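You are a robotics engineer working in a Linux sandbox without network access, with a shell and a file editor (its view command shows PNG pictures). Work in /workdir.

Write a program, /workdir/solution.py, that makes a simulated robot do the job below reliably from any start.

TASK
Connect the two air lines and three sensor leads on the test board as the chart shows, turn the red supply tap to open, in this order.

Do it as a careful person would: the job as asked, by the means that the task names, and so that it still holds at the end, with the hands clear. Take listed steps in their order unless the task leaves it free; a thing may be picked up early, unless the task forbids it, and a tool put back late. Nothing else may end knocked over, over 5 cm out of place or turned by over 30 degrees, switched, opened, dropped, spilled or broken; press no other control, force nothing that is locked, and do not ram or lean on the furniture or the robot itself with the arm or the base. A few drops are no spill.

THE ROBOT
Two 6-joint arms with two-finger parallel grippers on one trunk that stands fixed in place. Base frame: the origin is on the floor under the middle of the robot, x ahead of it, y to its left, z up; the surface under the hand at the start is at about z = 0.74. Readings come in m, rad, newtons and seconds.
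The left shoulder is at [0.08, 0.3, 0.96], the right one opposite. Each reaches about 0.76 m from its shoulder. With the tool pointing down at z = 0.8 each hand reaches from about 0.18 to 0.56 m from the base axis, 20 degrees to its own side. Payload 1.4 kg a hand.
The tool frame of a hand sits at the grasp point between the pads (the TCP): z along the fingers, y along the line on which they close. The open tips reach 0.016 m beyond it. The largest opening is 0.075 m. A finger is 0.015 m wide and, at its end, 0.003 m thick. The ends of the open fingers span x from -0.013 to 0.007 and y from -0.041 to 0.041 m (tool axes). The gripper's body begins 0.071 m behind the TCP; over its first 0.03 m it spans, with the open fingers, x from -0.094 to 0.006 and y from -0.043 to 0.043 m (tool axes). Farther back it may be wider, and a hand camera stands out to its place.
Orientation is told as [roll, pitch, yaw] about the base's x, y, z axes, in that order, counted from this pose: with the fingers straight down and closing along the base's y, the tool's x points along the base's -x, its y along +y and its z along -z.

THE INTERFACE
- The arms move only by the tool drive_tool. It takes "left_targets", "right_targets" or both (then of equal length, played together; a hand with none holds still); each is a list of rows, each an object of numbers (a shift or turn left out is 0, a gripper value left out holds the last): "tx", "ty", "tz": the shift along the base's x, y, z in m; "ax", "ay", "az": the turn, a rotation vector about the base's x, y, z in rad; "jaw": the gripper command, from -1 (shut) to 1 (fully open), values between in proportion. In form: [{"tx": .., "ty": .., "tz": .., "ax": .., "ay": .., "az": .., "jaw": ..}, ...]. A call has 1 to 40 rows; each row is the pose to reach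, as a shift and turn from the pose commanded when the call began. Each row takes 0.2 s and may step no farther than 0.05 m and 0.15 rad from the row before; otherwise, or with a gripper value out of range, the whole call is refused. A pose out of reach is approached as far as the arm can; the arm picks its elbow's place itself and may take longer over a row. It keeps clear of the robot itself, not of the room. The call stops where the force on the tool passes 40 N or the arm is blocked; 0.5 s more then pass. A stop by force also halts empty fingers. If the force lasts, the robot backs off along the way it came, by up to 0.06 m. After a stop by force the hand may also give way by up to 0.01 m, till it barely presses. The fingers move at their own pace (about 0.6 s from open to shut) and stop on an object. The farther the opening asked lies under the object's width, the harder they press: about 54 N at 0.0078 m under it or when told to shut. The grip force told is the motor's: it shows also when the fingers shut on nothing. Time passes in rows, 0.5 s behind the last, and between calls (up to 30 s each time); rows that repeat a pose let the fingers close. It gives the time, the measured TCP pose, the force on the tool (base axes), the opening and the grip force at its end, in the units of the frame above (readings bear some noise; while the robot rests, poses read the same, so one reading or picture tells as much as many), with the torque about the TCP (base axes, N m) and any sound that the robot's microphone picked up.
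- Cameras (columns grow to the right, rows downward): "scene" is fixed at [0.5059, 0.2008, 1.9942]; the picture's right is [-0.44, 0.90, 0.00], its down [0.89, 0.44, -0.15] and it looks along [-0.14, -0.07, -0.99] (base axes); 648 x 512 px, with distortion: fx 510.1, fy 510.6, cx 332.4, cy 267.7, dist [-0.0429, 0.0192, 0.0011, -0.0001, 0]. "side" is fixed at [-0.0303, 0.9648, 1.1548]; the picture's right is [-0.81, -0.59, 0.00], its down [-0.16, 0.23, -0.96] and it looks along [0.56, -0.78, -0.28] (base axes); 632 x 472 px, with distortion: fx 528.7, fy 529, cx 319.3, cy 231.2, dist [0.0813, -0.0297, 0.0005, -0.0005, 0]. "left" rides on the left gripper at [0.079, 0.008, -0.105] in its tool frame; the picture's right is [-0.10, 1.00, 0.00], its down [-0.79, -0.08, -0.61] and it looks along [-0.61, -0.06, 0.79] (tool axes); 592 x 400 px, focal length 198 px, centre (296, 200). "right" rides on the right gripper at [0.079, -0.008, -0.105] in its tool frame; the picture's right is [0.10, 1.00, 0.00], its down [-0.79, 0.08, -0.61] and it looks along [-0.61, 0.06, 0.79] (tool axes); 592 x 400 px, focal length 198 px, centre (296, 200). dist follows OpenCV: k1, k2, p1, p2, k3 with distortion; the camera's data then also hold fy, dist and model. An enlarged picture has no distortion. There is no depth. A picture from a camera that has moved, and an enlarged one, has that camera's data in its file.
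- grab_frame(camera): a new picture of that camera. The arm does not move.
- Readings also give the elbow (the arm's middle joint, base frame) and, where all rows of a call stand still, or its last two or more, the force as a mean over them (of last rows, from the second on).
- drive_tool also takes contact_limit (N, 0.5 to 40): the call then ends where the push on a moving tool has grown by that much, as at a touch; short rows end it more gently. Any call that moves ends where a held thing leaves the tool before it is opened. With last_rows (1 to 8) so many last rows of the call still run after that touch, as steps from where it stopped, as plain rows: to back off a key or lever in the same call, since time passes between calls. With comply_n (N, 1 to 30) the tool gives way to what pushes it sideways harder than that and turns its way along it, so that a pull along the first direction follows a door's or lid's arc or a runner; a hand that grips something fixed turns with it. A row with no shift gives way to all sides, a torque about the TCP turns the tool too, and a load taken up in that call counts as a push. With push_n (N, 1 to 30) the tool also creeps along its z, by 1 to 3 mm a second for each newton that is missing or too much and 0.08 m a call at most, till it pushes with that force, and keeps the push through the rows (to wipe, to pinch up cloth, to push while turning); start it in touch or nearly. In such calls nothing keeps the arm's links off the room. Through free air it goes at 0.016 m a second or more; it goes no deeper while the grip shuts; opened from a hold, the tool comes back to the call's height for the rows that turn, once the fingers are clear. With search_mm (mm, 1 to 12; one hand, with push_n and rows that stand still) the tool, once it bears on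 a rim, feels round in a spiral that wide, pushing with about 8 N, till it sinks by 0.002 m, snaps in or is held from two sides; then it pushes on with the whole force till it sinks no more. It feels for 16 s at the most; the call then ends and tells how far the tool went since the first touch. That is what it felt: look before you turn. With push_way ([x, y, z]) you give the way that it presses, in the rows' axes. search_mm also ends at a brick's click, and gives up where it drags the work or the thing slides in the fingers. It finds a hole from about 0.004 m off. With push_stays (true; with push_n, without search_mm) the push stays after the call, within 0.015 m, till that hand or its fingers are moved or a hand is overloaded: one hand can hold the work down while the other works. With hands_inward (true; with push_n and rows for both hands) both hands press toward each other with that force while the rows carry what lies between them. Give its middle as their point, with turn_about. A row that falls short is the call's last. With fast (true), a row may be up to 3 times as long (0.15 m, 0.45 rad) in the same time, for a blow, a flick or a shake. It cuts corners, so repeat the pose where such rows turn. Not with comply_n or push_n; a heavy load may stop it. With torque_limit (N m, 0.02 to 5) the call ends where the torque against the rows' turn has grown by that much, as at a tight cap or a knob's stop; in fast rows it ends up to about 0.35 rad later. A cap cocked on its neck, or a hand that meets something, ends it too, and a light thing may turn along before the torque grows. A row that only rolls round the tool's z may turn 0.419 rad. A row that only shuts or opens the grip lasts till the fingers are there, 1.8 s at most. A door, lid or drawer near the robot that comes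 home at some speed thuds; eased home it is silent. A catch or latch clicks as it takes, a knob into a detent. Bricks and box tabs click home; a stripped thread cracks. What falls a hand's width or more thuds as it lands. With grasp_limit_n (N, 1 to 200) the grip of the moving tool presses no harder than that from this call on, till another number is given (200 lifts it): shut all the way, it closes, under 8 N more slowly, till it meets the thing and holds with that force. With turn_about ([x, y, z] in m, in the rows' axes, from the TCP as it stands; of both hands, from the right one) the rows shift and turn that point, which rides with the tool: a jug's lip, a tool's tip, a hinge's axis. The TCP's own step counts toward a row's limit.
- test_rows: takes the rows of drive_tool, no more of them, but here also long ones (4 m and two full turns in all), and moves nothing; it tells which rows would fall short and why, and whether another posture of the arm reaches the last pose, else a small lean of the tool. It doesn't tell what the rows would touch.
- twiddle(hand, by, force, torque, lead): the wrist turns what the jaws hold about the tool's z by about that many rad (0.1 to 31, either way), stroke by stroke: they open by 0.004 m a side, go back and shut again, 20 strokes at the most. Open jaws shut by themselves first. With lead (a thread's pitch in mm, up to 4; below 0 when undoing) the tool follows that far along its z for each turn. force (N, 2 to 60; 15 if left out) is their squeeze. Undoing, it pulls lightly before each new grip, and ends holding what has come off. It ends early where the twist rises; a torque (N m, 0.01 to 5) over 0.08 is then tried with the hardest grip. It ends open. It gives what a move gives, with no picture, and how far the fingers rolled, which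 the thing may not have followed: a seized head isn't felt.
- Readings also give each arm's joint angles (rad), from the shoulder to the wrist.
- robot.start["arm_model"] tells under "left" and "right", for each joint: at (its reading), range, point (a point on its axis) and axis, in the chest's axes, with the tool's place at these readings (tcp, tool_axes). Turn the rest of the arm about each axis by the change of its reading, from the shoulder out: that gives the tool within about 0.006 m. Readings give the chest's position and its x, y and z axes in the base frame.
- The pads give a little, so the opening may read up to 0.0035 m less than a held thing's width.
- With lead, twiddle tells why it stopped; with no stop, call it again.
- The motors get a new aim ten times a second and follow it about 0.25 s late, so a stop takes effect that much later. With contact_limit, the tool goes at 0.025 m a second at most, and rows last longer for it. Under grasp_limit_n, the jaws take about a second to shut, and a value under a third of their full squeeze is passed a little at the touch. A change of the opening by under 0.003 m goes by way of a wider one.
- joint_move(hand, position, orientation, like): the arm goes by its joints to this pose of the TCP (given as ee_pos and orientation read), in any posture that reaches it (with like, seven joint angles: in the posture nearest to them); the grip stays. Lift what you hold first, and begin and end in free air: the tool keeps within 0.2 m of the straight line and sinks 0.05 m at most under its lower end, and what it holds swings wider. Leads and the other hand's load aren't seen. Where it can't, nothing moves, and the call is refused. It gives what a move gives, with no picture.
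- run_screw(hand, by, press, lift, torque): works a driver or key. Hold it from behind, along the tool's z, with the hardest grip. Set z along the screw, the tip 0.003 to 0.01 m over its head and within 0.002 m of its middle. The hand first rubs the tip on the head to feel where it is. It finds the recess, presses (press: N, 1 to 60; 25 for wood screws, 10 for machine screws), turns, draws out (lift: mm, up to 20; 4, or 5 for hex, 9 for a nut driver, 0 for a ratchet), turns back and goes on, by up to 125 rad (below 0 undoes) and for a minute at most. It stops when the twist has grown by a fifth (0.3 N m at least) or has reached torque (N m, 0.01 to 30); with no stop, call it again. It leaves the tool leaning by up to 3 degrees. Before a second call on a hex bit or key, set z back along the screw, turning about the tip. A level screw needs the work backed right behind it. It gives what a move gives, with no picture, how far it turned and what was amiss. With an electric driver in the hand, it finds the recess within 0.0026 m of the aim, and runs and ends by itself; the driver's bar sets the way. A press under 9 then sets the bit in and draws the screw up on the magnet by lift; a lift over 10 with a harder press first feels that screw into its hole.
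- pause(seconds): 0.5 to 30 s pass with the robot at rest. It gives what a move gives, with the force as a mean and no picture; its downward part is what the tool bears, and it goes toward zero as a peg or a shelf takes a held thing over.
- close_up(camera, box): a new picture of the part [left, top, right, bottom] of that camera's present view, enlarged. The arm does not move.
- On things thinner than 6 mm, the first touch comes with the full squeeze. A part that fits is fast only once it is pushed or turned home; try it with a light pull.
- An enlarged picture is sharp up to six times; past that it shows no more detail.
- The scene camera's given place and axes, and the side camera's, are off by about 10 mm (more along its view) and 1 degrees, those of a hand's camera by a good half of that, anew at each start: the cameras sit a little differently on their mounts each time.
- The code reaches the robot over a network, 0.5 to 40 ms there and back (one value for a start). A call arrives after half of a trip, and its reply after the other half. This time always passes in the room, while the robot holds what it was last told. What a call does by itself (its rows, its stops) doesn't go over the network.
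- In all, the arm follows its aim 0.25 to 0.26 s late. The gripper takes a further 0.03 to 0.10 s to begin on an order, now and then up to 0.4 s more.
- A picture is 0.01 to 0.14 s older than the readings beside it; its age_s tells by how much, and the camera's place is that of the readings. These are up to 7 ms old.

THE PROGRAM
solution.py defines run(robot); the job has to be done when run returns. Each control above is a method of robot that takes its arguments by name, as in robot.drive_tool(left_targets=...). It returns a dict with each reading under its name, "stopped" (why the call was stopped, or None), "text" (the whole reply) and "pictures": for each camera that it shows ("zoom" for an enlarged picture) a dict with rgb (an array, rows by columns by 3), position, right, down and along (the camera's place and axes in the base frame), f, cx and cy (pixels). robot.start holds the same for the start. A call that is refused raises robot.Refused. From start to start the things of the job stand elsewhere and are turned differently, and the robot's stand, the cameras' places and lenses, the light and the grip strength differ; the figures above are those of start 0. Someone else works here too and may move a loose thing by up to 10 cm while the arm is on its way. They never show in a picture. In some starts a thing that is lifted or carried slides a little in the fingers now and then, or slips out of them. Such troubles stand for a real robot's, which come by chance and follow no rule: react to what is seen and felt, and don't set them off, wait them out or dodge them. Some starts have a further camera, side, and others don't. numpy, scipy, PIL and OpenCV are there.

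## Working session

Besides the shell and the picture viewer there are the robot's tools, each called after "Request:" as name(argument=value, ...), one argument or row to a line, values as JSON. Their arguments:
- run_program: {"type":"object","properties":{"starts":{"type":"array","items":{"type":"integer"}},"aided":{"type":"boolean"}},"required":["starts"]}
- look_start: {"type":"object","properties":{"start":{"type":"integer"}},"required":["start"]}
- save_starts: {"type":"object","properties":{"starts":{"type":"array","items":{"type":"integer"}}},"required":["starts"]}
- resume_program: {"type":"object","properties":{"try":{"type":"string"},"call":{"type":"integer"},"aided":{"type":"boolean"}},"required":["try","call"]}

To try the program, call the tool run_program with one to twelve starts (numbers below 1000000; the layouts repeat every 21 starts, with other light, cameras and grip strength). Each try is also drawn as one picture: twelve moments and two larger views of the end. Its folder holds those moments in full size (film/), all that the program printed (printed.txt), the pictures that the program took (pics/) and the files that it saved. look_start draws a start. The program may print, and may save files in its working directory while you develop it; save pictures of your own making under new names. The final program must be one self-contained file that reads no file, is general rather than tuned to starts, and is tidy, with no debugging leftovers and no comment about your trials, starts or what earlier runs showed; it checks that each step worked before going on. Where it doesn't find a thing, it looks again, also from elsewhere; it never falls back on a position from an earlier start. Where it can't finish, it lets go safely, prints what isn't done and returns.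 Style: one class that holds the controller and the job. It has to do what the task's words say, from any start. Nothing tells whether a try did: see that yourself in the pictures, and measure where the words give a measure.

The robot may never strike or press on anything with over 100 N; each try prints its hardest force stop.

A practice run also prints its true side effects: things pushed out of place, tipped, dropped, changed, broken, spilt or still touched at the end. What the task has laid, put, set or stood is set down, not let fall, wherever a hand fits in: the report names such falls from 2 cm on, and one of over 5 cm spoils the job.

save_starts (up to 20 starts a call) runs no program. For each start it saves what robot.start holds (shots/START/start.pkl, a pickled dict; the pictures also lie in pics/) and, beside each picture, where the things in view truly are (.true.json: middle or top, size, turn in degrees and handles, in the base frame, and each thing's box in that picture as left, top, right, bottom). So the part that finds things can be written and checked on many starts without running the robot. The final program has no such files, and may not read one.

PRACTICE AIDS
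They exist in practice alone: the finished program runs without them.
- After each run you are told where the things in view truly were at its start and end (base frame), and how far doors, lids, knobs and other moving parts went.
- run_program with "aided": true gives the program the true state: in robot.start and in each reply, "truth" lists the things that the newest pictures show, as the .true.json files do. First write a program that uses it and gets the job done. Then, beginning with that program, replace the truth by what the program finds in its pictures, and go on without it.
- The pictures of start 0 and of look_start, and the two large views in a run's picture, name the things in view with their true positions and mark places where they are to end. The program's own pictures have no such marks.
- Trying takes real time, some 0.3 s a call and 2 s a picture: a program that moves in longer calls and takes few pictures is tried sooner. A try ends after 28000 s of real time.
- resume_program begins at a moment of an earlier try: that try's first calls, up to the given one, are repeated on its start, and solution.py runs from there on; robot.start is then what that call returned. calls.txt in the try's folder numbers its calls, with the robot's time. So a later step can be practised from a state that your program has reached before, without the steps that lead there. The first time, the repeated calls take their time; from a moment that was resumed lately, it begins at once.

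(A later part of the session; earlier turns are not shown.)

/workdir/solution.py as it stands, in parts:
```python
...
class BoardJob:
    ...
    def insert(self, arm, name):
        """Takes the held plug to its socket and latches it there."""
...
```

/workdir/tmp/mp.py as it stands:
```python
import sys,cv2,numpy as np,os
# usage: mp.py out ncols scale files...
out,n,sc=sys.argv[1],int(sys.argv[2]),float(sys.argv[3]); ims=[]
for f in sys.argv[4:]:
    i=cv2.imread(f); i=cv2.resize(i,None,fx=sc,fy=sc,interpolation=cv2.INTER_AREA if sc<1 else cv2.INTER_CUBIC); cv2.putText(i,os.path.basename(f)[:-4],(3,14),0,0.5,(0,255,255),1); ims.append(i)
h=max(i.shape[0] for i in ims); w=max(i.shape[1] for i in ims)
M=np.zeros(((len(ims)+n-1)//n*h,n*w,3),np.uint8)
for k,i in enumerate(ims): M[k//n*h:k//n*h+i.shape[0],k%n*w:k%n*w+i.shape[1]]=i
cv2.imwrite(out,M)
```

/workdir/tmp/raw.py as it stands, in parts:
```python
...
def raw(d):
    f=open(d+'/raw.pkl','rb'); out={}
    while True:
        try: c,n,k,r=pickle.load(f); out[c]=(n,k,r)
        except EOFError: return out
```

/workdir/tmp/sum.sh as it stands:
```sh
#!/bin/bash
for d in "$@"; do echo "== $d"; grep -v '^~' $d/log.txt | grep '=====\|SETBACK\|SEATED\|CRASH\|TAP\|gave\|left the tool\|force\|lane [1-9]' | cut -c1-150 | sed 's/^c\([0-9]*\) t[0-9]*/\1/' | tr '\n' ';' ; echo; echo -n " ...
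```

Request:
run_program(
  starts=[0,1,2,3,4,5,6,7],
  aided=true,
)

```text
start 0: the program ran to its end; ended at 761 s after 527 calls; force stops 0; side effects: none; picture: runs/023_start0/film.png
truly, at the start (base frame, m): blue air line middle [0.287, 0.486, 0.744]; blue air plug middle [0.411, 0.485, 0.747], turned -102.0 degrees; blue air plug middle [0.4, 0.436, 0.747], turned -102.0 degrees; red air line middle [0.515, 0.476, 0.744]; red air plug middle [0.614, 0.511, 0.747], turned -60.0 degrees; red air plug middle [0.639, 0.468, 0.747], turned -60.0 degrees; yellow sensor lead middle [0.495, -0.273, 0.743]; yellow sensor plug middle [0.592, -0.201, 0.747], turned -66.0 degrees; yellow sensor plug middle [0.613, -0.246, 0.747], turned -66.0 degrees; green sensor lead middle [0.533, -0.421, 0.743]; green sensor plug middle [0.621, -0.338, 0.747], turned -58.0 degrees; green sensor plug middle [0.647, -0.38, 0.747], turned -58.0 degrees; grey sensor lead middle [0.423, -0.444, 0.744]; grey sensor plug middle [0.542, -0.422, 0.748], turned -93.0 degrees; grey sensor plug middle [0.541, -0.476, 0.748], turned -91.0 degrees; red supply tap middle [0.494, 0.215, 0.834], turned to 0.0 degrees (shut 0.0, open 90.0)
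truly, at the end (base frame, m): blue air line middle [0.317, 0.271, 0.762]; blue air plug middle [0.436, 0.299, 0.782], turned -90.0 degrees; blue air plug middle [0.436, 0.241, 0.782], turned -90.0 degrees; red air line middle [0.324, 0.287, 0.766]; red air plug middle [0.436, 0.351, 0.782], turned -89.0 degrees; red air plug middle [0.436, 0.189, 0.782], turned -90.0 degrees; yellow sensor lead middle [0.351, 0.016, 0.764]; yellow sensor plug middle [0.433, -0.096, 0.782], turned -91.0 degrees; yellow sensor plug middle [0.433, 0.126, 0.782], turned -90.0 degrees; green sensor lead middle [0.329, 0.015, 0.765]; green sensor plug middle [0.433, -0.04, 0.782], turned -90.0 degrees; green sensor plug middle [0.433, 0.075, 0.782], turned -90.0 degrees; grey sensor lead middle [0.342, -0.063, 0.762]; grey sensor plug middle [0.433, -0.152, 0.782], turned -90.0 degrees; grey sensor plug middle [0.433, 0.024, 0.782], turned -90.0 degrees; red supply tap middle [0.494, 0.215, 0.834], turned to 90.0 degrees (shut 0.0, open 90.0)
truly, parts that move: red supply tap turns from 0 (shut) to 90 (open) degrees: 0 at the start, 0 to 90 on the way, 90 at the end

start 1: the program ran to its end; ended at 1321 s after 975 calls; force stops 0; side effects: none; picture: runs/023_start1/film.png
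truly, at the start (base frame, m): blue air line middle [0.431, 0.422, 0.745]; blue air plug middle [0.549, 0.446, 0.747], turned -92.0 degrees; blue air plug middle [0.556, 0.395, 0.747], turned -92.0 degrees; red air line middle [0.38, 0.481, 0.746]; red air plug middle [0.49, 0.544, 0.747], turned -69.0 degrees; red air plug middle [0.493, 0.509, 0.747], turned -63.0 degrees; yellow sensor lead middle [0.342, -0.362, 0.743]; yellow sensor plug middle [0.446, -0.299, 0.747], turned -71.0 degrees; yellow sensor plug middle [0.462, -0.346, 0.747], turned -71.0 degrees; green sensor lead middle [0.501, -0.439, 0.743]; green sensor plug middle [0.594, -0.361, 0.747], turned -62.0 degrees; green sensor plug middle [0.618, -0.405, 0.747], turned -62.0 degrees; grey sensor lead middle [0.294, -0.512, 0.743]; grey sensor plug middle [0.414, -0.491, 0.747], turned -92.0 degrees; grey sensor plug middle [0.412, -0.541, 0.747], turned -92.0 degrees; red supply tap middle [0.494, 0.165, 0.834], turned to 0.0 degrees (shut 0.0, open 90.0)
truly, at the end (base frame, m): blue air line middle [0.318, 0.205, 0.771]; blue air plug middle [0.436, 0.191, 0.782], turned 90.0 degrees; blue air plug middle [0.436, 0.249, 0.782], turned 90.0 degrees; red air line middle [0.284, 0.181, 0.706]; red air plug middle [0.275, 0.201, 0.526], turned -26.0 degrees; red air plug middle [0.436, 0.139, 0.782], turned -91.0 degrees; yellow sensor lead middle [0.351, -0.034, 0.764]; yellow sensor plug middle [0.433, -0.145, 0.781], turned -91.0 degrees; yellow sensor plug middle [0.433, 0.076, 0.782], turned -89.0 degrees; green sensor lead middle [0.328, -0.041, 0.766]; green sensor plug middle [0.433, -0.09, 0.782], turned -89.0 degrees; green sensor plug middle [0.433, 0.025, 0.782], turned -91.0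 degrees; grey sensor lead middle [0.342, -0.113, 0.763]; grey sensor plug middle [0.433, -0.202, 0.782], turned -90.0 degrees; grey sensor plug middle [0.433, -0.026, 0.782], turned -89.0 degrees; red supply tap middle [0.494, 0.165, 0.834], turned to 0.0 degrees (shut 0.0, open 90.0)
truly, parts that move: red supply tap turns from 0 (shut) to 90 (open) degrees: 0 at the start, 0 to 0 on the way, 0 at the end

start 2: the program ran to its end; ended at 740 s after 528 calls; force stops 0; side effects: none; picture: runs/023_start2/film.png
truly, at the start (base frame, m): blue air line middle [0.419, 0.386, 0.744]; blue air plug middle [0.525, 0.45, 0.747], turned -71.0 degrees; blue air plug middle [0.542, 0.403, 0.747], turned -71.0 degrees; red air line middle [0.331, 0.501, 0.744]; red air plug middle [0.426, 0.581, 0.747], turned -62.0 degrees; red air plug middle [0.449, 0.536, 0.747], turned -62.0 degrees; yellow sensor lead middle [0.403, -0.359, 0.743]; yellow sensor plug middle [0.503, -0.289, 0.747], turned -67.0 degrees; yellow sensor plug middle [0.523, -0.335, 0.747], turned -67.0 degrees; green sensor lead middle [0.479, -0.44, 0.743]; green sensor plug middle [0.575, -0.403, 0.747], turned -56.0 degrees; green sensor plug middle [0.603, -0.445, 0.747], turned -56.0 degrees; grey sensor lead middle [0.314, -0.491, 0.743]; grey sensor plug middle [0.432, -0.464, 0.747], turned -89.0 degrees; grey sensor plug middle [0.433, -0.513, 0.747], turned -89.0 degrees; red supply tap middle [0.494, 0.165, 0.834], turned to 0.0 degrees (shut 0.0, open 90.0)
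truly, at the end (base frame, m): blue air line middle [0.317, 0.219, 0.764]; blue air plug middle [0.436, 0.249, 0.782], turned -90.0 degrees; blue air plug middle [0.436, 0.191, 0.782], turned -90.0 degrees; red air line middle [0.321, 0.22, 0.762]; red air plug middle [0.436, 0.301, 0.782], turned -90.0 degrees; red air plug middle [0.436, 0.139, 0.782], turned -90.0 degrees; yellow sensor lead middle [0.35, -0.034, 0.765]; yellow sensor plug middle [0.433, -0.146, 0.782], turned -91.0 degrees; yellow sensor plug middle [0.433, 0.076, 0.782], turned -90.0 degrees; green sensor lead middle [0.331, -0.044, 0.765]; green sensor plug middle [0.433, -0.09, 0.782], turned -90.0 degrees; green sensor plug middle [0.433, 0.026, 0.783], turned -91.0 degrees; grey sensor lead middle [0.341, -0.113, 0.766]; grey sensor plug middle [0.433, -0.202, 0.782], turned -90.0 degrees; grey sensor plug middle [0.433, -0.026, 0.783], turned -90.0 degrees; red supply tap middle [0.494, 0.165, 0.834], turned to 90.0 degrees (shut 0.0, open 90.0)
truly, parts that move: red supply tap turns from 0 (shut) to 90 (open) degrees: 0 at the start, 0 to 90 on the way, 90 at the end

start 3: the program ran to its end; ended at 1332 s after 1000 calls; force stops 0; side effects: none; picture: runs/023_start3/film.png
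truly, at the start (base frame, m): blue air line middle [0.423, 0.47, 0.744]; blue air plug middle [0.545, 0.498, 0.747], turned -91.0 degrees; blue air plug middle [0.544, 0.448, 0.747], turned -91.0 degrees; red air line middle [0.299, 0.541, 0.744]; red air plug middle [0.421, 0.562, 0.747], turned -92.0 degrees; red air plug middle [0.419, 0.512, 0.747], turned -92.0 degrees; yellow sensor lead middle [0.264, -0.282, 0.743]; yellow sensor plug middle [0.381, -0.252, 0.747], turned -87.0 degrees; yellow sensor plug middle [0.384, -0.301, 0.747], turned -87.0 degrees; green sensor lead middle [0.401, -0.367, 0.743]; green sensor plug middle [0.511, -0.312, 0.747], turned -73.0 degrees; green sensor plug middle [0.521, -0.361, 0.747], turned -73.0 degrees; grey sensor lead middle [0.422, -0.503, 0.746]; grey sensor plug middle [0.54, -0.472, 0.747], turned 107.0 degrees; grey sensor plug middle [0.53, -0.523, 0.748], turned 72.0 degrees; red supply tap middle [0.494, 0.215, 0.834], turned to 0.0 degrees (shut 0.0, open 90.0)
truly, at the end (base frame, m): blue air line middle [0.28, 0.231, 0.702]; blue air plug middle [0.436, 0.241, 0.782], turned -90.0 degrees; blue air plug middle [0.267, 0.211, 0.522], turned -171.0 degrees; red air line middle [0.321, 0.27, 0.762]; red air plug middle [0.436, 0.351, 0.782], turned -90.0 degrees; red air plug middle [0.436, 0.189, 0.782], turned -90.0 degrees; yellow sensor lead middle [0.351, 0.015, 0.764]; yellow sensor plug middle [0.433, -0.096, 0.782], turned -91.0 degrees; yellow sensor plug middle [0.433, 0.126, 0.782], turned -89.0 degrees; green sensor lead middle [0.329, 0.018, 0.763]; green sensor plug middle [0.433, -0.04, 0.782], turned -91.0 degrees; green sensor plug middle [0.433, 0.075, 0.782], turned -89.0 degrees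; grey sensor lead middle [0.356, -0.038, 0.78]; grey sensor plug middle [0.433, -0.152, 0.782], turned 89.0 degrees; grey sensor plug middle [0.433, 0.024, 0.782], turned 90.0 degrees; red supply tap middle [0.494, 0.215, 0.834], turned to 0.0 degrees (shut 0.0, open 90.0)
truly, parts that move: red supply tap turns from 0 (shut) to 90 (open) degrees: 0 at the start, 0 to 0 on the way, 0 at the end

start 4: the program ran to its end; ended at 743 s after 523 calls; force stops 0; side effects: none; picture: runs/023_start4/film.png
truly, at the start (base frame, m): blue air line middle [0.276, 0.385, 0.744]; blue air plug middle [0.399, 0.404, 0.747], turned -93.0 degrees; blue air plug middle [0.396, 0.355, 0.747], turned -93.0 degrees; red air line middle [0.407, 0.531, 0.744]; red air plug middle [0.522, 0.577, 0.747], turned -80.0 degrees; red air plug middle [0.531, 0.527, 0.747], turned -80.0 degrees; yellow sensor lead middle [0.304, -0.284, 0.743]; yellow sensor plug middle [0.408, -0.221, 0.747], turned -70.0 degrees; yellow sensor plug middle [0.425, -0.268, 0.747], turned -70.0 degrees; green sensor lead middle [0.403, -0.313, 0.744]; green sensor plug middle [0.525, -0.307, 0.747], turned -99.0 degrees; green sensor plug middle [0.516, -0.357, 0.747], turned -100.0 degrees; grey sensor lead middle [0.544, -0.376, 0.743]; grey sensor plug middle [0.65, -0.339, 0.747], turned -130.0 degrees; grey sensor plug middle [0.618, -0.377, 0.747], turned -130.0 degrees; red supply tap middle [0.494, 0.215, 0.834], turned to 0.0 degrees (shut 0.0, open 90.0)
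truly, at the end (base frame, m): blue air line middle [0.326, 0.276, 0.765]; blue air plug middle [0.436, 0.241, 0.782], turned -90.0 degrees; blue air plug middle [0.436, 0.299, 0.782], turned -90.0 degrees; red air line middle [0.321, 0.272, 0.763]; red air plug middle [0.436, 0.351, 0.782], turned -89.0 degrees; red air plug middle [0.436, 0.189, 0.782], turned -91.0 degrees; yellow sensor lead middle [0.348, 0.016, 0.761]; yellow sensor plug middle [0.433, -0.095, 0.781], turned -92.0 degrees; yellow sensor plug middle [0.433, 0.125, 0.782], turned -88.0 degrees; green sensor lead middle [0.355, 0.052, 0.763]; green sensor plug middle [0.433, 0.075, 0.782], turned -89.0 degrees; green sensor plug middle [0.433, -0.04, 0.782], turned -90.0 degrees; grey sensor lead middle [0.348, -0.062, 0.765]; grey sensor plug middle [0.433, -0.151, 0.782], turned -91.0 degrees; grey sensor plug middle [0.433, 0.024, 0.782], turned -90.0 degrees; red supply tap middle [0.494, 0.215, 0.834], turned to 90.0 degrees (shut 0.0, open 90.0)
truly, parts that move: red supply tap turns from 0 (shut) to 90 (open) degrees: 0 at the start, 0 to 90 on the way, 90 at the end

start 5: the program ran to its end; ended at 1214 s after 731 calls; force stops 0; side effects: none; picture: runs/023_start5/film.png
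truly, at the start (base frame, m): blue air line middle [0.455, 0.544, 0.744]; blue air plug middle [0.577, 0.531, 0.747], turned -108.0 degrees; blue air plug middle [0.564, 0.483, 0.747], turned -108.0 degrees; red air line middle [0.39, 0.589, 0.746]; red air plug middle [0.505, 0.635, 0.747], turned -79.0 degrees; red air plug middle [0.514, 0.577, 0.748], turned -85.0 degrees; yellow sensor lead middle [0.445, -0.195, 0.743]; yellow sensor plug middle [0.567, -0.184, 0.747], turned -97.0 degrees; yellow sensor plug middle [0.561, -0.233, 0.747], turned -97.0 degrees; green sensor lead middle [0.358, -0.279, 0.743]; green sensor plug middle [0.479, -0.291, 0.747], turned -107.0 degrees; green sensor plug middle [0.464, -0.339, 0.747], turned -107.0 degrees; grey sensor lead middle [0.531, -0.37, 0.743]; grey sensor plug middle [0.651, -0.334, 0.747], turned -98.0 degrees; grey sensor plug middle [0.644, -0.384, 0.747], turned -98.0 degrees; red supply tap middle [0.544, 0.265, 0.834], turned to 0.0 degrees (shut 0.0, open 90.0)
truly, at the end (base frame, m): blue air line middle [0.368, 0.286, 0.754]; blue air plug middle [0.486, 0.291, 0.782], turned -91.0 degrees; blue air plug middle [0.403, 0.398, 0.748], turned -6.0 degrees; red air line middle [0.329, 0.251, 0.703]; red air plug middle [0.486, 0.239, 0.782], turned -91.0 degrees; red air plug middle [0.306, 0.219, 0.528], turned 167.0 degrees; yellow sensor lead middle [0.4, 0.064, 0.764]; yellow sensor plug middle [0.483, -0.046, 0.782], turned -90.0 degrees; yellow sensor plug middle [0.483, 0.175, 0.782], turned -87.0 degrees; green sensor lead middle [0.379, 0.066, 0.763]; green sensor plug middle [0.483, 0.01, 0.782], turned -90.0 degrees; green sensor plug middle [0.483, 0.125, 0.782], turned -89.0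 degrees; grey sensor lead middle [0.391, -0.009, 0.767]; grey sensor plug middle [0.483, -0.102, 0.782], turned -90.0 degrees; grey sensor plug middle [0.483, 0.074, 0.782], turned -89.0 degrees; red supply tap middle [0.544, 0.265, 0.834], turned to 0.0 degrees (shut 0.0, open 90.0)
truly, parts that move: red supply tap turns from 0 (shut) to 90 (open) degrees: 0 at the start, 0 to 0 on the way, 0 at the end

start 6: the program ran to its end; ended at 1134 s after 735 calls; force stops 0; side effects: none; picture: runs/023_start6/film.png
truly, at the start (base frame, m): blue air line middle [0.512, 0.325, 0.784]; blue air plug middle [0.605, 0.38, 0.748], turned -72.0 degrees; blue air plug middle [0.618, 0.331, 0.747], turned -70.0 degrees; red air line middle [0.425, 0.466, 0.744]; red air plug middle [0.544, 0.501, 0.747], turned -85.0 degrees; red air plug middle [0.548, 0.451, 0.747], turned -85.0 degrees; yellow sensor lead middle [0.487, -0.28, 0.743]; yellow sensor plug middle [0.597, -0.317, 0.747], turned -107.0 degrees; green sensor lead middle [0.374, -0.395, 0.743]; green sensor plug middle [0.491, -0.361, 0.747], turned -85.0 degrees; green sensor plug middle [0.495, -0.411, 0.747], turned -85.0 degrees; grey sensor lead middle [0.274, -0.567, 0.743]; grey sensor plug middle [0.38, -0.507, 0.747], turned -73.0 degrees; grey sensor plug middle [0.394, -0.555, 0.747], turned -73.0 degrees; red supply tap middle [0.494, 0.165, 0.834], turned to 0.0 degrees (shut 0.0, open 90.0)
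truly, at the end (base frame, m): blue air line middle [0.456, 0.168, 0.814]; blue air plug middle [0.436, 0.19, 0.782], turned -89.0 degrees; blue air plug middle [0.551, 0.272, 0.749], turned -22.0 degrees; red air line middle [0.322, 0.22, 0.762]; red air plug middle [0.436, 0.301, 0.782], turned -90.0 degrees; red air plug middle [0.436, 0.139, 0.782], turned -90.0 degrees; yellow sensor lead middle [0.337, -0.036, 0.768]; yellow sensor plug middle [0.433, -0.145, 0.782], turned -92.0 degrees; yellow sensor plug middle [0.433, 0.075, 0.782], turned -89.0 degrees; green sensor lead middle [0.334, -0.028, 0.765]; green sensor plug middle [0.433, -0.09, 0.782], turned -90.0 degrees; green sensor plug middle [0.433, 0.025, 0.782], turned -90.0 degrees; grey sensor lead middle [0.33, -0.101, 0.77]; grey sensor plug middle [0.433, -0.202, 0.782], turned -90.0 degrees; grey sensor plug middle [0.433, -0.026, 0.782], turned -90.0 degrees; red supply tap middle [0.494, 0.165, 0.834], turned to -0.0 degrees (shut 0.0, open 90.0)
truly, parts that move: red supply tap turns from 0 (shut) to 90 (open) degrees: 0 at the start, 0 to 0 on the way, -0 at the end

start 7: the program ran to its end; ended at 857 s after 592 calls; force stops 1, the hardest at 46 N; side effects: none; picture: runs/023_start7/film.png
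truly, at the start (base frame, m): blue air line middle [0.507, 0.421, 0.744]; blue air plug middle [0.632, 0.402, 0.747], turned -117.0 degrees; blue air plug middle [0.609, 0.357, 0.747], turned -117.0 degrees; red air line middle [0.42, 0.506, 0.744]; red air plug middle [0.543, 0.512, 0.747], turned -99.0 degrees; red air plug middle [0.535, 0.462, 0.747], turned -99.0 degrees; yellow sensor lead middle [0.458, -0.325, 0.743]; yellow sensor plug middle [0.569, -0.276, 0.747], turned -78.0 degrees; yellow sensor plug middle [0.579, -0.325, 0.747], turned -78.0 degrees; green sensor lead middle [0.413, -0.41, 0.743]; green sensor plug middle [0.526, -0.366, 0.747], turned -80.0 degrees; green sensor plug middle [0.534, -0.415, 0.747], turned -80.0 degrees; grey sensor lead middle [0.519, -0.497, 0.743]; grey sensor plug middle [0.611, -0.418, 0.747], turned -61.0 degrees; grey sensor plug middle [0.635, -0.462, 0.747], turned -61.0 degrees; red supply tap middle [0.494, 0.165, 0.834], turned to 0.0 degrees (shut 0.0, open 90.0)
truly, at the end (base frame, m): blue air line middle [0.317, 0.213, 0.764]; blue air plug middle [0.436, 0.249, 0.782], turned -90.0 degrees; blue air plug middle [0.436, 0.191, 0.782], turned -91.0 degrees; red air line middle [0.321, 0.219, 0.762]; red air plug middle [0.436, 0.301, 0.782], turned -89.0 degrees; red air plug middle [0.436, 0.139, 0.782], turned -90.0 degrees; yellow sensor lead middle [0.351, -0.035, 0.765]; yellow sensor plug middle [0.433, -0.146, 0.782], turned -90.0 degrees; yellow sensor plug middle [0.433, 0.075, 0.782], turned -89.0 degrees; green sensor lead middle [0.328, -0.041, 0.764]; green sensor plug middle [0.433, -0.09, 0.781], turned -90.0 degrees; green sensor plug middle [0.433, 0.025, 0.782], turned -90.0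 degrees; grey sensor lead middle [0.341, -0.112, 0.765]; grey sensor plug middle [0.433, -0.202, 0.782], turned -90.0 degrees; grey sensor plug middle [0.433, -0.026, 0.782], turned -90.0 degrees; red supply tap middle [0.494, 0.165, 0.834], turned to 90.0 degrees (shut 0.0, open 90.0)
truly, parts that move: red supply tap turns from 0 (shut) to 90 (open) degrees: 0 at the start, 0 to 90 on the way, 90 at the end
```

```bash
cd /workdir; tmp/sum.sh runs/023_start{0,2,4,7}; for s in 1 3; do echo == $s; grep -v '^~' runs/023_start$s/log.txt | awk '/SEATED/{exit} {print}' | grep -v ' tip \| board \| held \|grip miss\| sight \|corrected\|calibrate\| home ' | cut -c1-210 | head -48; done
```

```text
== runs/023_start0
33 ===== blue A [390 443 745] -11.8 [0.06 0.00];61 ===== blue OPEN [330 402 745] 60.1 [0.00 0.00];101 ===== red B [632 463 748] 29.1 [0.00 0.00];106 lane 8 3 0.183;135 ===== red SHUT [377 390 745] 75.1 [0.00 0.00];200 SEATED (A B OPEN SHUT);235 ===== yellow JAW [583 -215 743] 24.4 [0.00 0.00];266 ===== yellow X1 [510 -288 744] -17.5 [0.00 0.00];271 lane 8 3 0.122;347 ===== grey END [526 -429 744] -2.8 [0.00 0.00];374 ===== grey X3 [478 -468 745] -57.2 [0.00 0.00];379 lane 8 3 0.103;405 ===== green CAP [603 -353 742] 21.2 [0.00 0.00];410 lane 16 3 0.163;433 ===== green X2 [499 -250 743] -25.9 [0.00 0.00];438 lane 8 3 0.15;500 SEATED (A B CAP END JAW OPEN SHUT X1 X2 X3);527 TAP True;
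presses per plug:  1 1 1 3 1 3 1 1 1 3
== runs/023_start2
34 ===== red B [434 530 747] 28.2 [0.00 0.00];61 ===== red SHUT [322 345 745] 65.7 [0.00 0.34];108 ===== blue A [524 400 746] 19.6 [0.20 0.00];113 lane 8 3 0.227;137 ===== blue OPEN [348 353 745] 50.5 [0.00 0.00];142 lane 8 1 0;171 SEATED (A B OPEN SHUT);202 ===== yellow JAW [501 -294 744] 23.8 [0.00 0.00];240 ===== yellow X1 [512 -338 745] -20 [0.00 0.00];245 lane 8 3 0.12;300 ===== green CAP [574 -411 742] 35.2 [0.00 0.00];307 lane 16 3 0.156;330 ===== green X2 [369 -291 743] -29.6 [0.00 0.00];335 lane 8 1 0.155;408 ===== grey END [426 -467 742] 2.91 [0.00 0.00];445 ===== grey X3 [406 -456 744] -52.4 [0.00 0.00];450 lane 8 2 0.114;492 SEATED (A B CAP END JAW OPEN SHUT X1 X2 X3);511 SETBACK the tap is not to be seen;528 TAP True;
presses per plug:  1 2 1 1 2 3 1 3 1 1
== runs/023_start4
30 ===== blue A [377 405 746] -2.68 [0.01 0.00];58 ===== blue OPEN [384 296 746] 55.2 [0.00 0.00];93 ===== red B [508 527 749] 10.4 [0.00 0.00];98 lane 8 3 0.148;122 ===== red SHUT [329 371 746] 51.6 [0.00 0.00];162 SEATED (A B OPEN SHUT);196 ===== yellow JAW [409 -227 744] 19.3 [0.00 0.00];240 ===== yellow X1 [431 -273 744] -7.89 [0.00 0.34];253 lane 8 2 0.126;294 ===== green CAP [351 -126 742] -72 [0.00 0.00];299 lane 16 1 0.5;321 ===== green X2 [357 -106 742] -71.4 [0.00 0.00];326 lane 16 1 0.268;420 ===== grey END [653 -332 744] -39.3 [0.00 0.00];454 ===== grey X3 [511 -347 743] -74.6 [0.00 0.00];459 lane 8 3 0.134;496 SEATED (A B CAP END JAW OPEN SHUT X1 X2 X3);523 TAP True;
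presses per plug:  1 1 1 1 3 1 1 4 1 1
== runs/023_start7
35 ===== blue A [592 367 747] -26.9 [0.07 0.00];67 ===== blue OPEN [354 337 745] 40.5 [0.00 0.00];97 ===== red B [505 475 746] -17.3 [0.00 0.00];102 lane 16 3 0.15;131 ===== TUG red [291 195 743] -12.2 rest 110 clutter 0 [14.0 0.0 0.0] ((422 176 747 -7) (436 139 782 0));139 SETBACK the fingers do not hold the red lead;147 ===== TUG red [272 194 743] 10.7 rest 130 clutter 0 [14.0 0.0 0.0] ((422 176 747 -7) (436 139 782 0));155 SETBACK the fingers do not hold the red lead;163 ===== TUG red [271 192 743] 13.4 rest 130 clutter 0 [14.0 0.0 0.0] ((422 176 747 -7) (436 139 782 0));171 SETBACK the fingers do not hold the red lead;179 ===== TUG red [292 194 743] -9.72 rest 110 clutter 0.000555 [14.0 0.0 0.0] ((422 176 747 -7) (436 139 782 0));186 lane 80 4 0;189 TEXT (stopped in row 13 (left hand): the force on the tool passed its limit at 46 N (the readings are from after the stop));189 SETBACK the red lead is caught on something;199 ===== red SHUT [377 286 745] 39.9 [0.00 0.00];239 SEATED (A B OPEN SHUT);275 ===== yellow JAW [551 -286 744] 11.8 [0.00 0.00];304 ===== yellow X1 [476 -329 745] -14.1 [0.00 0.00];309 lane 8 3 0.125;342 ===== green CAP [506 -378 742] 22.7 [0.00 0.00];347 lane 16 3 0.178;379 ===== green X2 [451 -350 743] -44 [0.00 0.00];384 lane 8 3 0.134;441 ===== grey END [592 -432 742] 28.9 [0.00 0.00];488 ===== grey X3 [474 -447 741] -37.2 [0.00 0.00];493 lane 8 3 0.119;565 SEATED (A B CAP END JAW OPEN SHUT X1 X2 X3);592 TAP True;
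presses per plug:  1 1 1 0 0 0 0 1 1 1 1 3 2 3
== 1
c27 t36<9> found blue [555 394 745] -1.58 0.8  
c30 t36<10> found red [490 537 742] 21 1  
c30 t36<11> found red [495 499 742] 27.3 1  
c33 t41<13> found blue [551 442 743] -2.03 1  
c33 t41 plans 2 [0.0 19.2 7.7 0.0] ((blue 272 [0.18 0.00] (0 [28.0 0.0 0.0])) (red 289 [0.00 0.00] (0 [28.0 0.0 0.0])) (red 239 [0.00 0.00] (0 [28.0 0.0 0.0])) (blue 318 [0.54 0.00] (0 [28.0 0.0 0.0]))) truth (
c35 t46 ===== red B [493 498 744] 27.1 [0.00 0.00]
c40 t52 lane 0 3 0.138
c43 t76 carried ((279 197 498 55) (393 142 788 1))
c57 t86 pressed 12 [7.9 -0.3 0.0] [-10.5 2.1 -2.7] ((279 185 520 62) (430 138 783 2))
c58 t88 TEXT (stopped in row 4 (left hand): the arm was blocked)
c58 t88 snap 20 ((276 185 524 62) (436 138 782 1))
c66 t97<29> found red [438 138 781] 3.26 0.575  not loose
c72 t102<32> found red [436 137 779] -0.414 0.741  not loose
c76 t110   short [-8.4 -16.3 24.0 -5.5 1.2 0.4] miss [4.1 -4.1 -0.3]
c81 t114<36> found red [435 138 784] -1.3 0.556  not loose
c85 t119<38> found red [437 137 781] 0.0418 1  not loose
c86 t119 plans 7 [0.00] () truth (((276 185 524 62) (436 139 782 0)))
c88 t122<39> trace red 0 30 [281 146 744]
c90 t125<40> trace red 27 13 [240 175 741]
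c90 t125 ===== TUG red [267 153 742] 150 rest 250 clutter 0.00281 [14.0 0.0 57.3] ((276 185 524 62) (436 139 782 0))
c92 t130<41> stretch [267 153 742] 145 0.985
c93 t132   short [0.2 6.6 4.4 -27.3 4.9 -9.9] miss [-3.5 1.0 2.0]
c94 t132<42> stretch [266 153 742] 145 0.986
c96 t133<43> pinch [-2.6 2.3 15.7] [1.1 -1.5 14.8]
c97 t135 hold 0
c98 t135<44> width 0
c98 t135 SETBACK the fingers do not hold the red lead
c100 t138   short [4.6 40.9 27.1 -52.7 -13.3 18.1] miss [6.3 0.4 13.9]
c101 t140   short [2.4 5.2 30.4 -16.3 0.5 7.1] miss [6.2 -3.6 8.3]
c102 t143   short [-4.2 -21.9 22.6 -2.4 -18.5 16.5] miss [4.2 4.2 -1.3]
c104 t143<46> found red [460 89 747] -2.49 0.501  not loose
c118 t159<52> found red [436 137 781] -5.24 0.526  not loose
c123 t164 plans 7 [0.00] () truth (((276 185 524 62) (436 139 782 0)))
c125 t168<54> trace red 0 29 [286 147 745]
c127 t171<55> trace red 26 14 [241 176 741]
c127 t171 ===== TUG red [286 145 745] 168 rest 270 clutter 0 [14.0 0.0 57.3] ((276 185 524 62) (436 139 782 0))
c129 t176<56> stretch [286 146 745] 163 0.983
c131 t178<57> stretch [285 145 745] 163 0.976
c133 t179<58> pinch [-3.3 3.2 11.7] [0.3 3.4 10.0]
c134 t181 hold 4.4
c134 t181 SETBACK there is no room for the red plug
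c136 t185   short [-3.8 19.5 41.3 -30.5 -18.7 -13.0] miss [11.4 -6.3 12.5]
c137 t187   short [1.7 -13.5 42.2 4.8 -3.0 3.1] miss [12.6 -7.8 6.9]
c138 t190   short [-8.6 -4.1 0.4 19.3 -1.9 -22.6] miss [5.4 -1.7 -1.2]
c140 t190<60> found red [439 136 780] 1.53 0.569  not loose
c141 t193   short [-4.4 23.8 -20.7 11.5 -5.5 -5.3] miss [-1.3 -2.0 4.9]
c146 t196<63> found red [433 136 778] 0.409 1  not loose
c155 t208<67> found red [433 135 781] 0.423 1  not loose
== 3
c30 t35<9> found red [401 575 747] -0.956 1  
c30 t35<10> found red [399 524 748] -0.534 1  
c33 t41<12> found blue [531 510 749] -0.183 1  
c33 t41<13> found blue [531 459 748] -0.312 1  
c33 t41 plans 2 [0.00 0.00 0.00 0.00] ((red 292 [0.00 0.00] (0 [28.0 0.0 0.0])) (red 262 [0.00 0.43] (0 [28.0 0.0 0.0])) (blue 299 [0.05 0.00] (0 [28.0 0.0 0.0])) (blue 269 [0.19 0.01] (0 [28.0 0.0 0.0]))) trut
c35 t45 ===== red B [400 522 748] -0.912 [0.00 0.43]
c44 t56 lane 0 2 0.153
c46 t73 carried ((333 424 748 61) (397 192 794 0))
c54 t78 pressed 12 [7.0 -0.1 0.7] [-11.7 0.3 -3.0] ((332 412 748 66) (430 189 782 0))
c55 t80 TEXT (stopped in row 4 (left hand): the arm was blocked)
c55 t80 snap 20 ((331 412 748 66) (436 189 781 0))
c63 t89<27> found red [325 401 746] 65.9 0.985  
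c63 t89 plans 1 [0.00] ((red 251 [0.00 0.21] (0 [28.0 0.0 0.0]))) truth (((331 412 748 65) (436 189 782 0)))
c64 t94   short [-11.3 -22.4 21.8 -20.6 -10.5 4.6] miss [1.1 -1.1 -1.7]
c65 t94 ===== red SHUT [326 404 746] 66.3 [0.00 0.28]
c70 t101 lane 0 1 0.5
c73 t119 carried ((395 346 793 1) (436 189 782 0))
c92 t130 pressed 12 [8.3 -0.3 0.1] [-10.3 0.2 -5.0] ((429 351 782 0) (436 189 782 0))
c93 t132 TEXT (stopped in row 4 (left hand): the arm was blocked)
c93 t132 snap 20 ((436 351 782 0) (436 189 782 0))
c101 t141<45> found blue [508 506 748] 14.9 0.8  
c106 t145<48> found blue [531 457 748] 13.3 1  
c106 t145 plans 2 [0.00] ((blue 326 [0.19 0.00] (0 [28.0 0.0 0.0])) (blue 343 [0.31 0.16] (0 [28.0 0.0 0.0]))) truth (((526 498 748 14) (544 449 748 12)))
c108 t148 ===== blue A [509 503 748] 14.7 [0.14 0.00]
c119 t160 lane 8 3 0.2
c122 t181 carried ((392 243 793 0) (313 297 510 -86))
c139 t192 pressed 12 [8.8 -0.2 0.4] [-9.7 0.4 -4.6] ((430 241 783 0) (264 211 518 -85))
c140 t194 TEXT (stopped in row 4 (left hand): the arm was blocked)
c140 t194 snap 20 ((436 241 782 0) (263 211 522 -84))
c148 t203<68> found blue [420 248 780] 0.822 0.964  not loose
c155 t211<71> found blue [419 249 782] 0.934 0.697  not loose
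c170 t230<76> found blue [419 249 781] 1.13 0.92  not loose
c171 t230<77> found blue [419 249 781] 1.13 0.918  not loose
c172 t230<78> found blue [419 250 781] 0.845 0.924  not loose
c172 t230 plans 7 [0.00] () truth (((436 241 782 0) (266 215 523 -83)))
c174 t235<79> trace blue 0 29 [271 260 747]
c176 t237<80> trace blue 26 15 [215 238 743]
c176 t237 ===== TUG blue [280 258 749] 176 rest 280 clutter 0.000545 [14.0 0.0 57.3] ((436 241 782 0) (266 215 523 -83))
c178 t243<81> stretch [280 258 749] 176 0.977
c180 t244<82> stretch [280 258 749] 176 0.962
c182 t245<83> pinch [-2.1 0.4 15.5] [0.7 -0.3 2.0]
c183 t247 hold 3
c183 t247 SETBACK there is no room for the blue plug
c185 t251   short [-1 75 48 -117 2 -9] miss [1.7 -1.3 22.8]
c186 t253   short [5.0 29.2 57.0 -67.6 1.8 1.7] miss [5.3 -0.2 18.9]
c187 t256   short [1.7 -14.5 60.3 -49.5 9.6 -6.1] miss [2.8 0.0 9.0]
c189 t256<85> found blue [420 249 780] 1.1 0.973  not loose
c190 t256<86> found blue [420 249 781] 0.504 1  not loose
```

```bash
cd /workdir && cat tmp/x_carry.py; for r in 018 020 021 022; do echo == $r; cut -c1-200 runs/${r}_start1/printed.txt | head -24; done; cat tmp/carries.py; python3 tmp/carries.py runs/023_start*
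```

```text
import numpy as np, cv2
def run(robot):
    f=open('log.txt','w')
    def show(r):
        T=[t for t in r.get('truth',[]) if t['name'].startswith(('red air','blue air'))]
        print(f"t{r['clock']:.1f}",np.round(np.array(r['left_ee_pos'])*1000).astype(int),[(t['name'][0],*[round(x*1000) for x in t['centre']],round(t['yaw']+90)%180) for t in T if 'plug' in t['name'] and t['name'][0]=='r'],[[tuple(round(x*1000) for x in p) for p in t['corners'][1:3]] for t in T if 'corners' in t and t['name'][0]=='r'],file=f,flush=True)
    def go(d,n,k):
        d=np.r_[d,np.zeros(6-len(d))]
        for i in range(k):
            r=robot.drive_tool(left_targets=[dict(zip(('tx','ty','tz','ax','ay','az'),(d*(j+1)/n/k).tolist())) for j in range(n)]); show(r)
    #X
== 018
== 020
== 021
== 022
import sys,re,glob,numpy as np
sys.path.insert(0,'tmp'); from raw import raw
def pl(r,col): return [(np.array(t['centre'])*1000, (t['yaw']+90+90)%180-90) for t in r.get('truth') or [] if t['name'].startswith(col) and 'plug' in t['name']]
for d in sys.argv[1:]:
    R=raw(d); L=[l for l in open(d+'/log.txt')]
    marks=[(int(l.split()[0].lstrip('~')[1:]),l.split()[3],l.split()[4]) for l in L if ' ===== ' in l]
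    seen=set()
    for i,(c,col,name) in enumerate(marks):
        if col in seen: continue
        seen.add(col)
        end=marks[i+1][0] if i+1<len(marks) else max(R)
        h='left' if col in('red','blue') else 'right'; sg=1 if h=='left' else -1
        a=pl(R[c][2],col)
        b=None
        for cc in range(end,c,-1):
            b=pl(R[cc][2],col)
            if len(b)==2: break
        if len(a)<2 or len(b)<2: print(d,col,name,'?',a,b); continue
        cg=[cc for cc in range(c,end) if R[cc][0]=='drive_tool' and R[cc][2][h+'_width']<0.017][0]
        ee=np.array(R[cg][2][h+'_ee_pos'])*1000
        a.sort(key=lambda p:np.linalg.norm(p[0]-ee)); b.sort(key=lambda p:-p[0][2])
        f=lambda p:'(%3.0f %4.0f %3.0f|%4.0f)'%(p[0][0],sg*p[0][1],p[0][2],sg*p[1])
        print(d[5:].ljust(12),col.ljust(6),name.ljust(4),'inner' if sg*a[0][0][1]<sg*a[1][0][1] else 'OUTER',f(a[0]),f(a[1]),'->',f(b[0]),f(b[1]))
023_start0   blue   A    inner (400  436 747| -12) (411  485 747| -12) -> (436  241 782|   1) (333  415 748|  60)
023_start0   red    B    inner (639  468 748|  28) (614  511 748|  30) -> (436  189 782|   1) (375  404 748|  75)
023_start0   yellow JAW  inner (592  201 747| -24) (613  246 747| -24) -> (433   96 782|  -0) (522  286 748|  18)
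023_start0   grey   END  inner (541  422 748|   3) (541  475 748|   2) -> (433  152 782|  -1) (488  472 748|  57)
023_start0   green  CAP  inner (616  340 748| -21) (638  383 748| -19) -> (433   40 782|  -0) (511  250 748|  26)
023_start1   red    B    inner (493  509 747|  27) (490  544 747|  21) -> (436  139 782|   0) (276  185 524|  62)
runs/023_start1 TUG red ? [] []
023_start1   blue   A    OUTER (382  323 748|  76) (404  311 749|  52) -> (436  191 782|   1) (360  305 748|  42)
023_start1   yellow JAW  inner (446  299 747| -19) (462  346 747| -19) -> (433  145 781|   1) (461  356 748|  28)
023_start1   grey   END  inner (414  491 747|   2) (412  541 747|   2) -> (433  202 782|  -0) (385  436 748|  54)
023_start1   green  CAP  inner (595  361 747| -28) (618  405 747| -28) -> (433   90 782|  -1) (513  305 748|  27)
023_start2   red    B    inner (449  536 747|  28) (426  581 747|  28) -> (436  139 782|   0) (331  361 748|  66)
023_start2   blue   A    inner (542  403 748|  19) (525  450 748|  19) -> (436  191 782|   1) (362  365 748|  50)
023_start2   yellow JAW  inner (503  289 747| -23) (523  335 747| -23) -> (433  146 782|   1) (516  344 748|  20)
023_start2   green  CAP  inner (575  403 747| -34) (603  445 747| -34) -> (433   90 782|   1) (372  299 748|  30)
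023_start2   grey   END  inner (429  466 748|  -1) (433  513 747|  -1) -> (433  202 783|  -1) (406  468 748|  53)
023_start3   red    B    inner (419  512 747|  -2) (421  562 747|  -2) -> (436  189 782|   0) (331  412 748|  65)
023_start3   blue   A    OUTER (526  498 748|  14) (544  449 748|  12) -> (436  241 782|   0) (266  215 523| -83)
runs/023_start3 TUG blue ? [] []
023_start3   yellow JAW  inner (381  252 747|  -3) (384  301 747|  -3) -> (433   96 782|  -0) (247  -23 748|  64)
023_start3   green  CAP  inner (511  312 747| -17) (521  361 747| -17) -> (433   40 782|   1) (457  322 748|  51)
023_start3   grey   END  inner (540  472 747| -17) (530  523 748|  18) -> (433  152 782|  -0) (324  337 748|  76)
023_start4   blue   A    OUTER (399  404 747|  -3) (396  355 747|  -3) -> (436  241 782|   0) (399  310 748|  55)
023_start4   red    B    inner (531  527 747|  10) (522  577 747|  10) -> (436  189 782|  -1) (345  384 748|  51)
023_start4   yellow JAW  inner (408  221 747| -20) (425  268 747| -20) -> (433   95 781|   2) (431  273 748|   8)
023_start4   green  CAP  inner (342  139 748|  72) (406  170 753|  77) -> (433   40 782|  -0) (349  119 748|  72)
023_start4   grey   END  inner (650  339 747|  40) (618  377 747|  40) -> (433  151 782|   1) (502  360 748|  75)
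runs/023_start5 TUG red ? [] []
023_start5   red    B    inner (437  541 748| -36) (453  599 748|  -1) -> (486  239 782|  -1) (393  454 750|  69)
023_start5   blue   A    inner (445  487 748|   0) (425  549 748|  40) -> (486  291 782|   0) (418  418 748|  54)
023_start5   yellow JAW  inner (567  184 747|   7) (561  233 747|   7) -> (483   46 782|  -0) (493  208 748|  23)
023_start5   green  CAP  inner (466  287 748|  -1) (464  339 748|   7) -> (483  -10 782|  -0) (441  231 748|  54)
023_start5   grey   END  inner (651  334 747|   8) (644  384 747|   8) -> (483  102 782|  -0) (503  328 748|  49)
023_start6   red    B    inner (548  451 747|   5) (544  501 747|   5) -> (436  139 782|   0) (348  331 748|  57)
023_start6   blue   A    OUTER (605  380 748|  19) (618  331 748|  21) -> (436  191 782|   0) (551  277 749|  66)
runs/023_start6 TUG blue ? [] []
023_start6   green  CAP  inner (491  361 747|  -5) (495  411 747|  -5) -> (433   90 782|  -1) (440  369 748|  52)
023_start6   yellow JAW  inner (611  269 747|  17) (597  317 747|  17) -> (433  146 782|  -1) (458  333 748|  32)
023_start6   grey   END  inner (380  507 747| -17) (394  555 747| -17) -> (433  202 782|  -0) (335   64 748| -74)
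023_start7   blue   A    inner (609  357 747| -27) (632  402 747| -27) -> (436  191 782|   1) (370  347 748|  41)
023_start7   red    B    inner (525  466 748| -17) (542  511 748| -17) -> (436  139 782|   0) (422  176 747|  -7)
runs/023_start7 TUG red ? [] []
023_start7   yellow JAW  inner (569  276 747| -12) (579  325 747| -12) -> (433  146 782|  -1) (494  327 748|  14)
023_start7   green  CAP  inner (523  366 747| -23) (535  415 748| -20) -> (433   90 781|  -0) (466  354 748|  44)
023_start7   grey   END  inner (611  418 747| -29) (635  462 747| -29) -> (433  202 782|  -0) (490  448 748|  38)
```

```bash
cd /workdir && cat tmp/raw.py; cat > tmp/mk_replay.py <<'E'
import sys,pickle,numpy as np
sys.path.insert(0,'tmp'); from raw import raw
from scipy.spatial.transform import Rotation as Ro
d,c0,c1,col,chunk,cam=sys.argv[1],int(sys.argv[2]),int(sys.argv[3]),sys.argv[4],int(sys.argv[5]),sys.argv[6]
R=raw(d); P=[]; p=np.zeros(3); q=Ro.identity()
for c in range(c0+1,c1+1):
    if R[c][0]!='drive_tool': continue
    key=[k for k in R[c][1] if 'targets' in k][0]
    for r in R[c][1][key]:
        P.append(np.r_[p+[r['tx'],r['ty'],r['tz']],(Ro.from_rotvec([r['ax'],r['ay'],r['az']])*q).as_rotvec()])
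    p=P[-1][:3]; q=Ro.from_rotvec(P[-1][3:])
open('solution.py','w').write(f'''
import numpy as np, cv2
from scipy.spatial.transform import Rotation as Ro
P=np.array({np.round(P,6).tolist()})
def run(robot):
    f=open('log.txt','w'); p=np.zeros(6)
    for i in range(0,len(P),{chunk}):
        rows=[dict(zip(('tx','ty','tz','ax','ay','az'),np.r_[x[:3]-p[:3],(Ro.from_rotvec(x[3:])*Ro.from_rotvec(p[3:]).inv()).as_rotvec()].tolist())) for x in P[i:i+{chunk}]]
        p=P[i:i+{chunk}][-1]
        r=robot.drive_tool({key}=rows)
        g=robot.grab_frame(camera='{cam}')
        cv2.imwrite(f'x{{i:03d}}.png',g['pictures']['{cam}']['rgb'][...,::-1])
        print(i,round(r['clock'],1),[(*[round(x*1000) for x in t['centre']],round(t['yaw']+90)%180) for t in r['truth'] if t['name'].startswith('{col}') and 'plug' in t['name']],file=f,flush=True)
''')
print(len(P))
E
python3 tmp/mk_replay.py runs/023_start3 119 122 blue 6 scene; sed -n 115,124p runs/023_start3/calls.txt | cut -c1-100; python3 tmp/mp.py tmp/o.png 2 1.0 shots/3/pics/000_scene.png shots/1/pics/000_scene.png
```

```text
import pickle
def raw(d):
    f=open(d+'/raw.pkl','rb'); out={}
    while True:
        try: c,n,k,r=pickle.load(f); out[c]=(n,k,r)
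        except EOFError: return out
97
115 156.3 s drive_tool
116 156.3 s close_up
117 158.0 s drive_tool
118 158.0 s close_up
119 159.7 s drive_tool
120 168.5 s drive_tool
121 177.0 s drive_tool
122 180.9 s drive_tool
123 180.9 s close_up
124 182.9 s drive_tool
```

View /workdir/tmp/o.png

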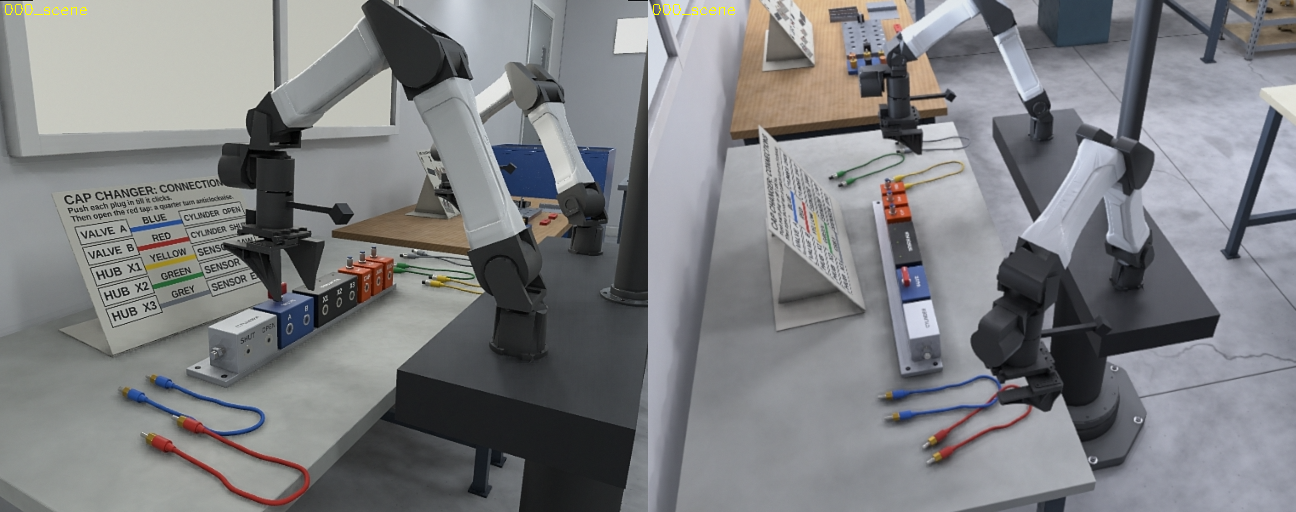

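Request:
resume_program(
  try="023_start3",
  call=119,
  aided=true,
)

```text
start 3: the program ran to its end; ended at 188 s after 34 calls; force stops 0; side effects: tr blue line a is still touched; picture: runs/024_start3/film.png
truly, at the start (base frame, m): blue air line middle [0.423, 0.47, 0.744]; blue air plug middle [0.545, 0.498, 0.747], turned -91.0 degrees; blue air plug middle [0.544, 0.448, 0.747], turned -91.0 degrees; red air line middle [0.299, 0.541, 0.744]; red air plug middle [0.421, 0.562, 0.747], turned -92.0 degrees; red air plug middle [0.419, 0.512, 0.747], turned -92.0 degrees; yellow sensor lead middle [0.264, -0.282, 0.743]; yellow sensor plug middle [0.381, -0.252, 0.747], turned -87.0 degrees; yellow sensor plug middle [0.384, -0.301, 0.747], turned -87.0 degrees; green sensor lead middle [0.401, -0.367, 0.743]; green sensor plug middle [0.511, -0.312, 0.747], turned -73.0 degrees; green sensor plug middle [0.521, -0.361, 0.747], turned -73.0 degrees; grey sensor lead middle [0.422, -0.503, 0.746]; grey sensor plug middle [0.54, -0.472, 0.747], turned 107.0 degrees; grey sensor plug middle [0.53, -0.523, 0.748], turned 72.0 degrees; red supply tap middle [0.494, 0.215, 0.834], turned to 0.0 degrees (shut 0.0, open 90.0)
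truly, at the end (base frame, m): blue air line middle [0.26, 0.248, 0.683]; blue air plug middle [0.391, 0.242, 0.792], turned -90.0 degrees; blue air plug middle [0.279, 0.236, 0.493], turned 167.0 degrees; red air line middle [0.321, 0.27, 0.762]; red air plug middle [0.436, 0.351, 0.782], turned -90.0 degrees; red air plug middle [0.436, 0.189, 0.782], turned -90.0 degrees; yellow sensor lead middle [0.264, -0.282, 0.743]; yellow sensor plug middle [0.381, -0.252, 0.747], turned -87.0 degrees; yellow sensor plug middle [0.384, -0.301, 0.747], turned -87.0 degrees; green sensor lead middle [0.401, -0.367, 0.743]; green sensor plug middle [0.511, -0.312, 0.747], turned -73.0 degrees; green sensor plug middle [0.521, -0.361, 0.747], turned -73.0 degrees; grey sensor lead middle [0.422, -0.503, 0.746]; grey sensor plug middle [0.54, -0.472, 0.747], turned 107.0 degrees; grey sensor plug middle [0.53, -0.523, 0.748], turned 72.0 degrees; red supply tap middle [0.494, 0.215, 0.834], turned to 0.0 degrees (shut 0.0, open 90.0)
truly, parts that move: red supply tap turns from 0 (shut) to 90 (open) degrees: 0 at the start, 0 to 0 on the way, 0 at the end
```

```bash
cd /workdir && cat runs/024_start3/log.txt; python3 - <<'E'
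import cv2,glob,numpy as np
fs=sorted(glob.glob('runs/024_start3/x*.png'))
ims=[cv2.resize(cv2.imread(f)[280:512,80:460],None,fx=1,fy=1) for f in fs[:16]]
cv2.imwrite('tmp/o.png',np.vstack([np.hstack(ims[i:i+4]) for i in range(0,16,4)]))
E
```

```text
0 161.4 [(514, 488, 748, 15), (538, 449, 748, 16)]
6 163.2 [(491, 489, 751, 15), (525, 448, 748, 19)]
12 164.9 [(469, 491, 751, 15), (511, 446, 748, 21)]
18 166.6 [(446, 490, 752, 15), (496, 445, 748, 22)]
24 168.3 [(424, 490, 753, 15), (480, 443, 748, 23)]
30 170.1 [(401, 490, 755, 15), (460, 440, 748, 22)]
36 171.8 [(401, 472, 775, 15), (446, 439, 748, 24)]
42 173.6 [(400, 451, 795, 15), (431, 435, 748, 26)]
48 175.3 [(398, 424, 802, 13), (417, 429, 748, 30)]
54 177.1 [(401, 396, 805, 11), (421, 384, 748, 20)]
60 178.8 [(400, 365, 804, 9), (418, 387, 748, 19)]
66 180.5 [(394, 334, 801, 7), (268, 477, 525, 84)]
72 182.3 [(393, 306, 802, 5), (157, 181, 534, 46)]
78 184.0 [(392, 276, 800, 3), (311, 331, 510, 87)]
84 185.8 [(391, 247, 800, 1), (220, 185, 503, 58)]
90 187.5 [(391, 242, 792, 0), (267, 254, 490, 80)]
96 188.2 [(391, 242, 792, 0), (279, 236, 493, 77)]
```

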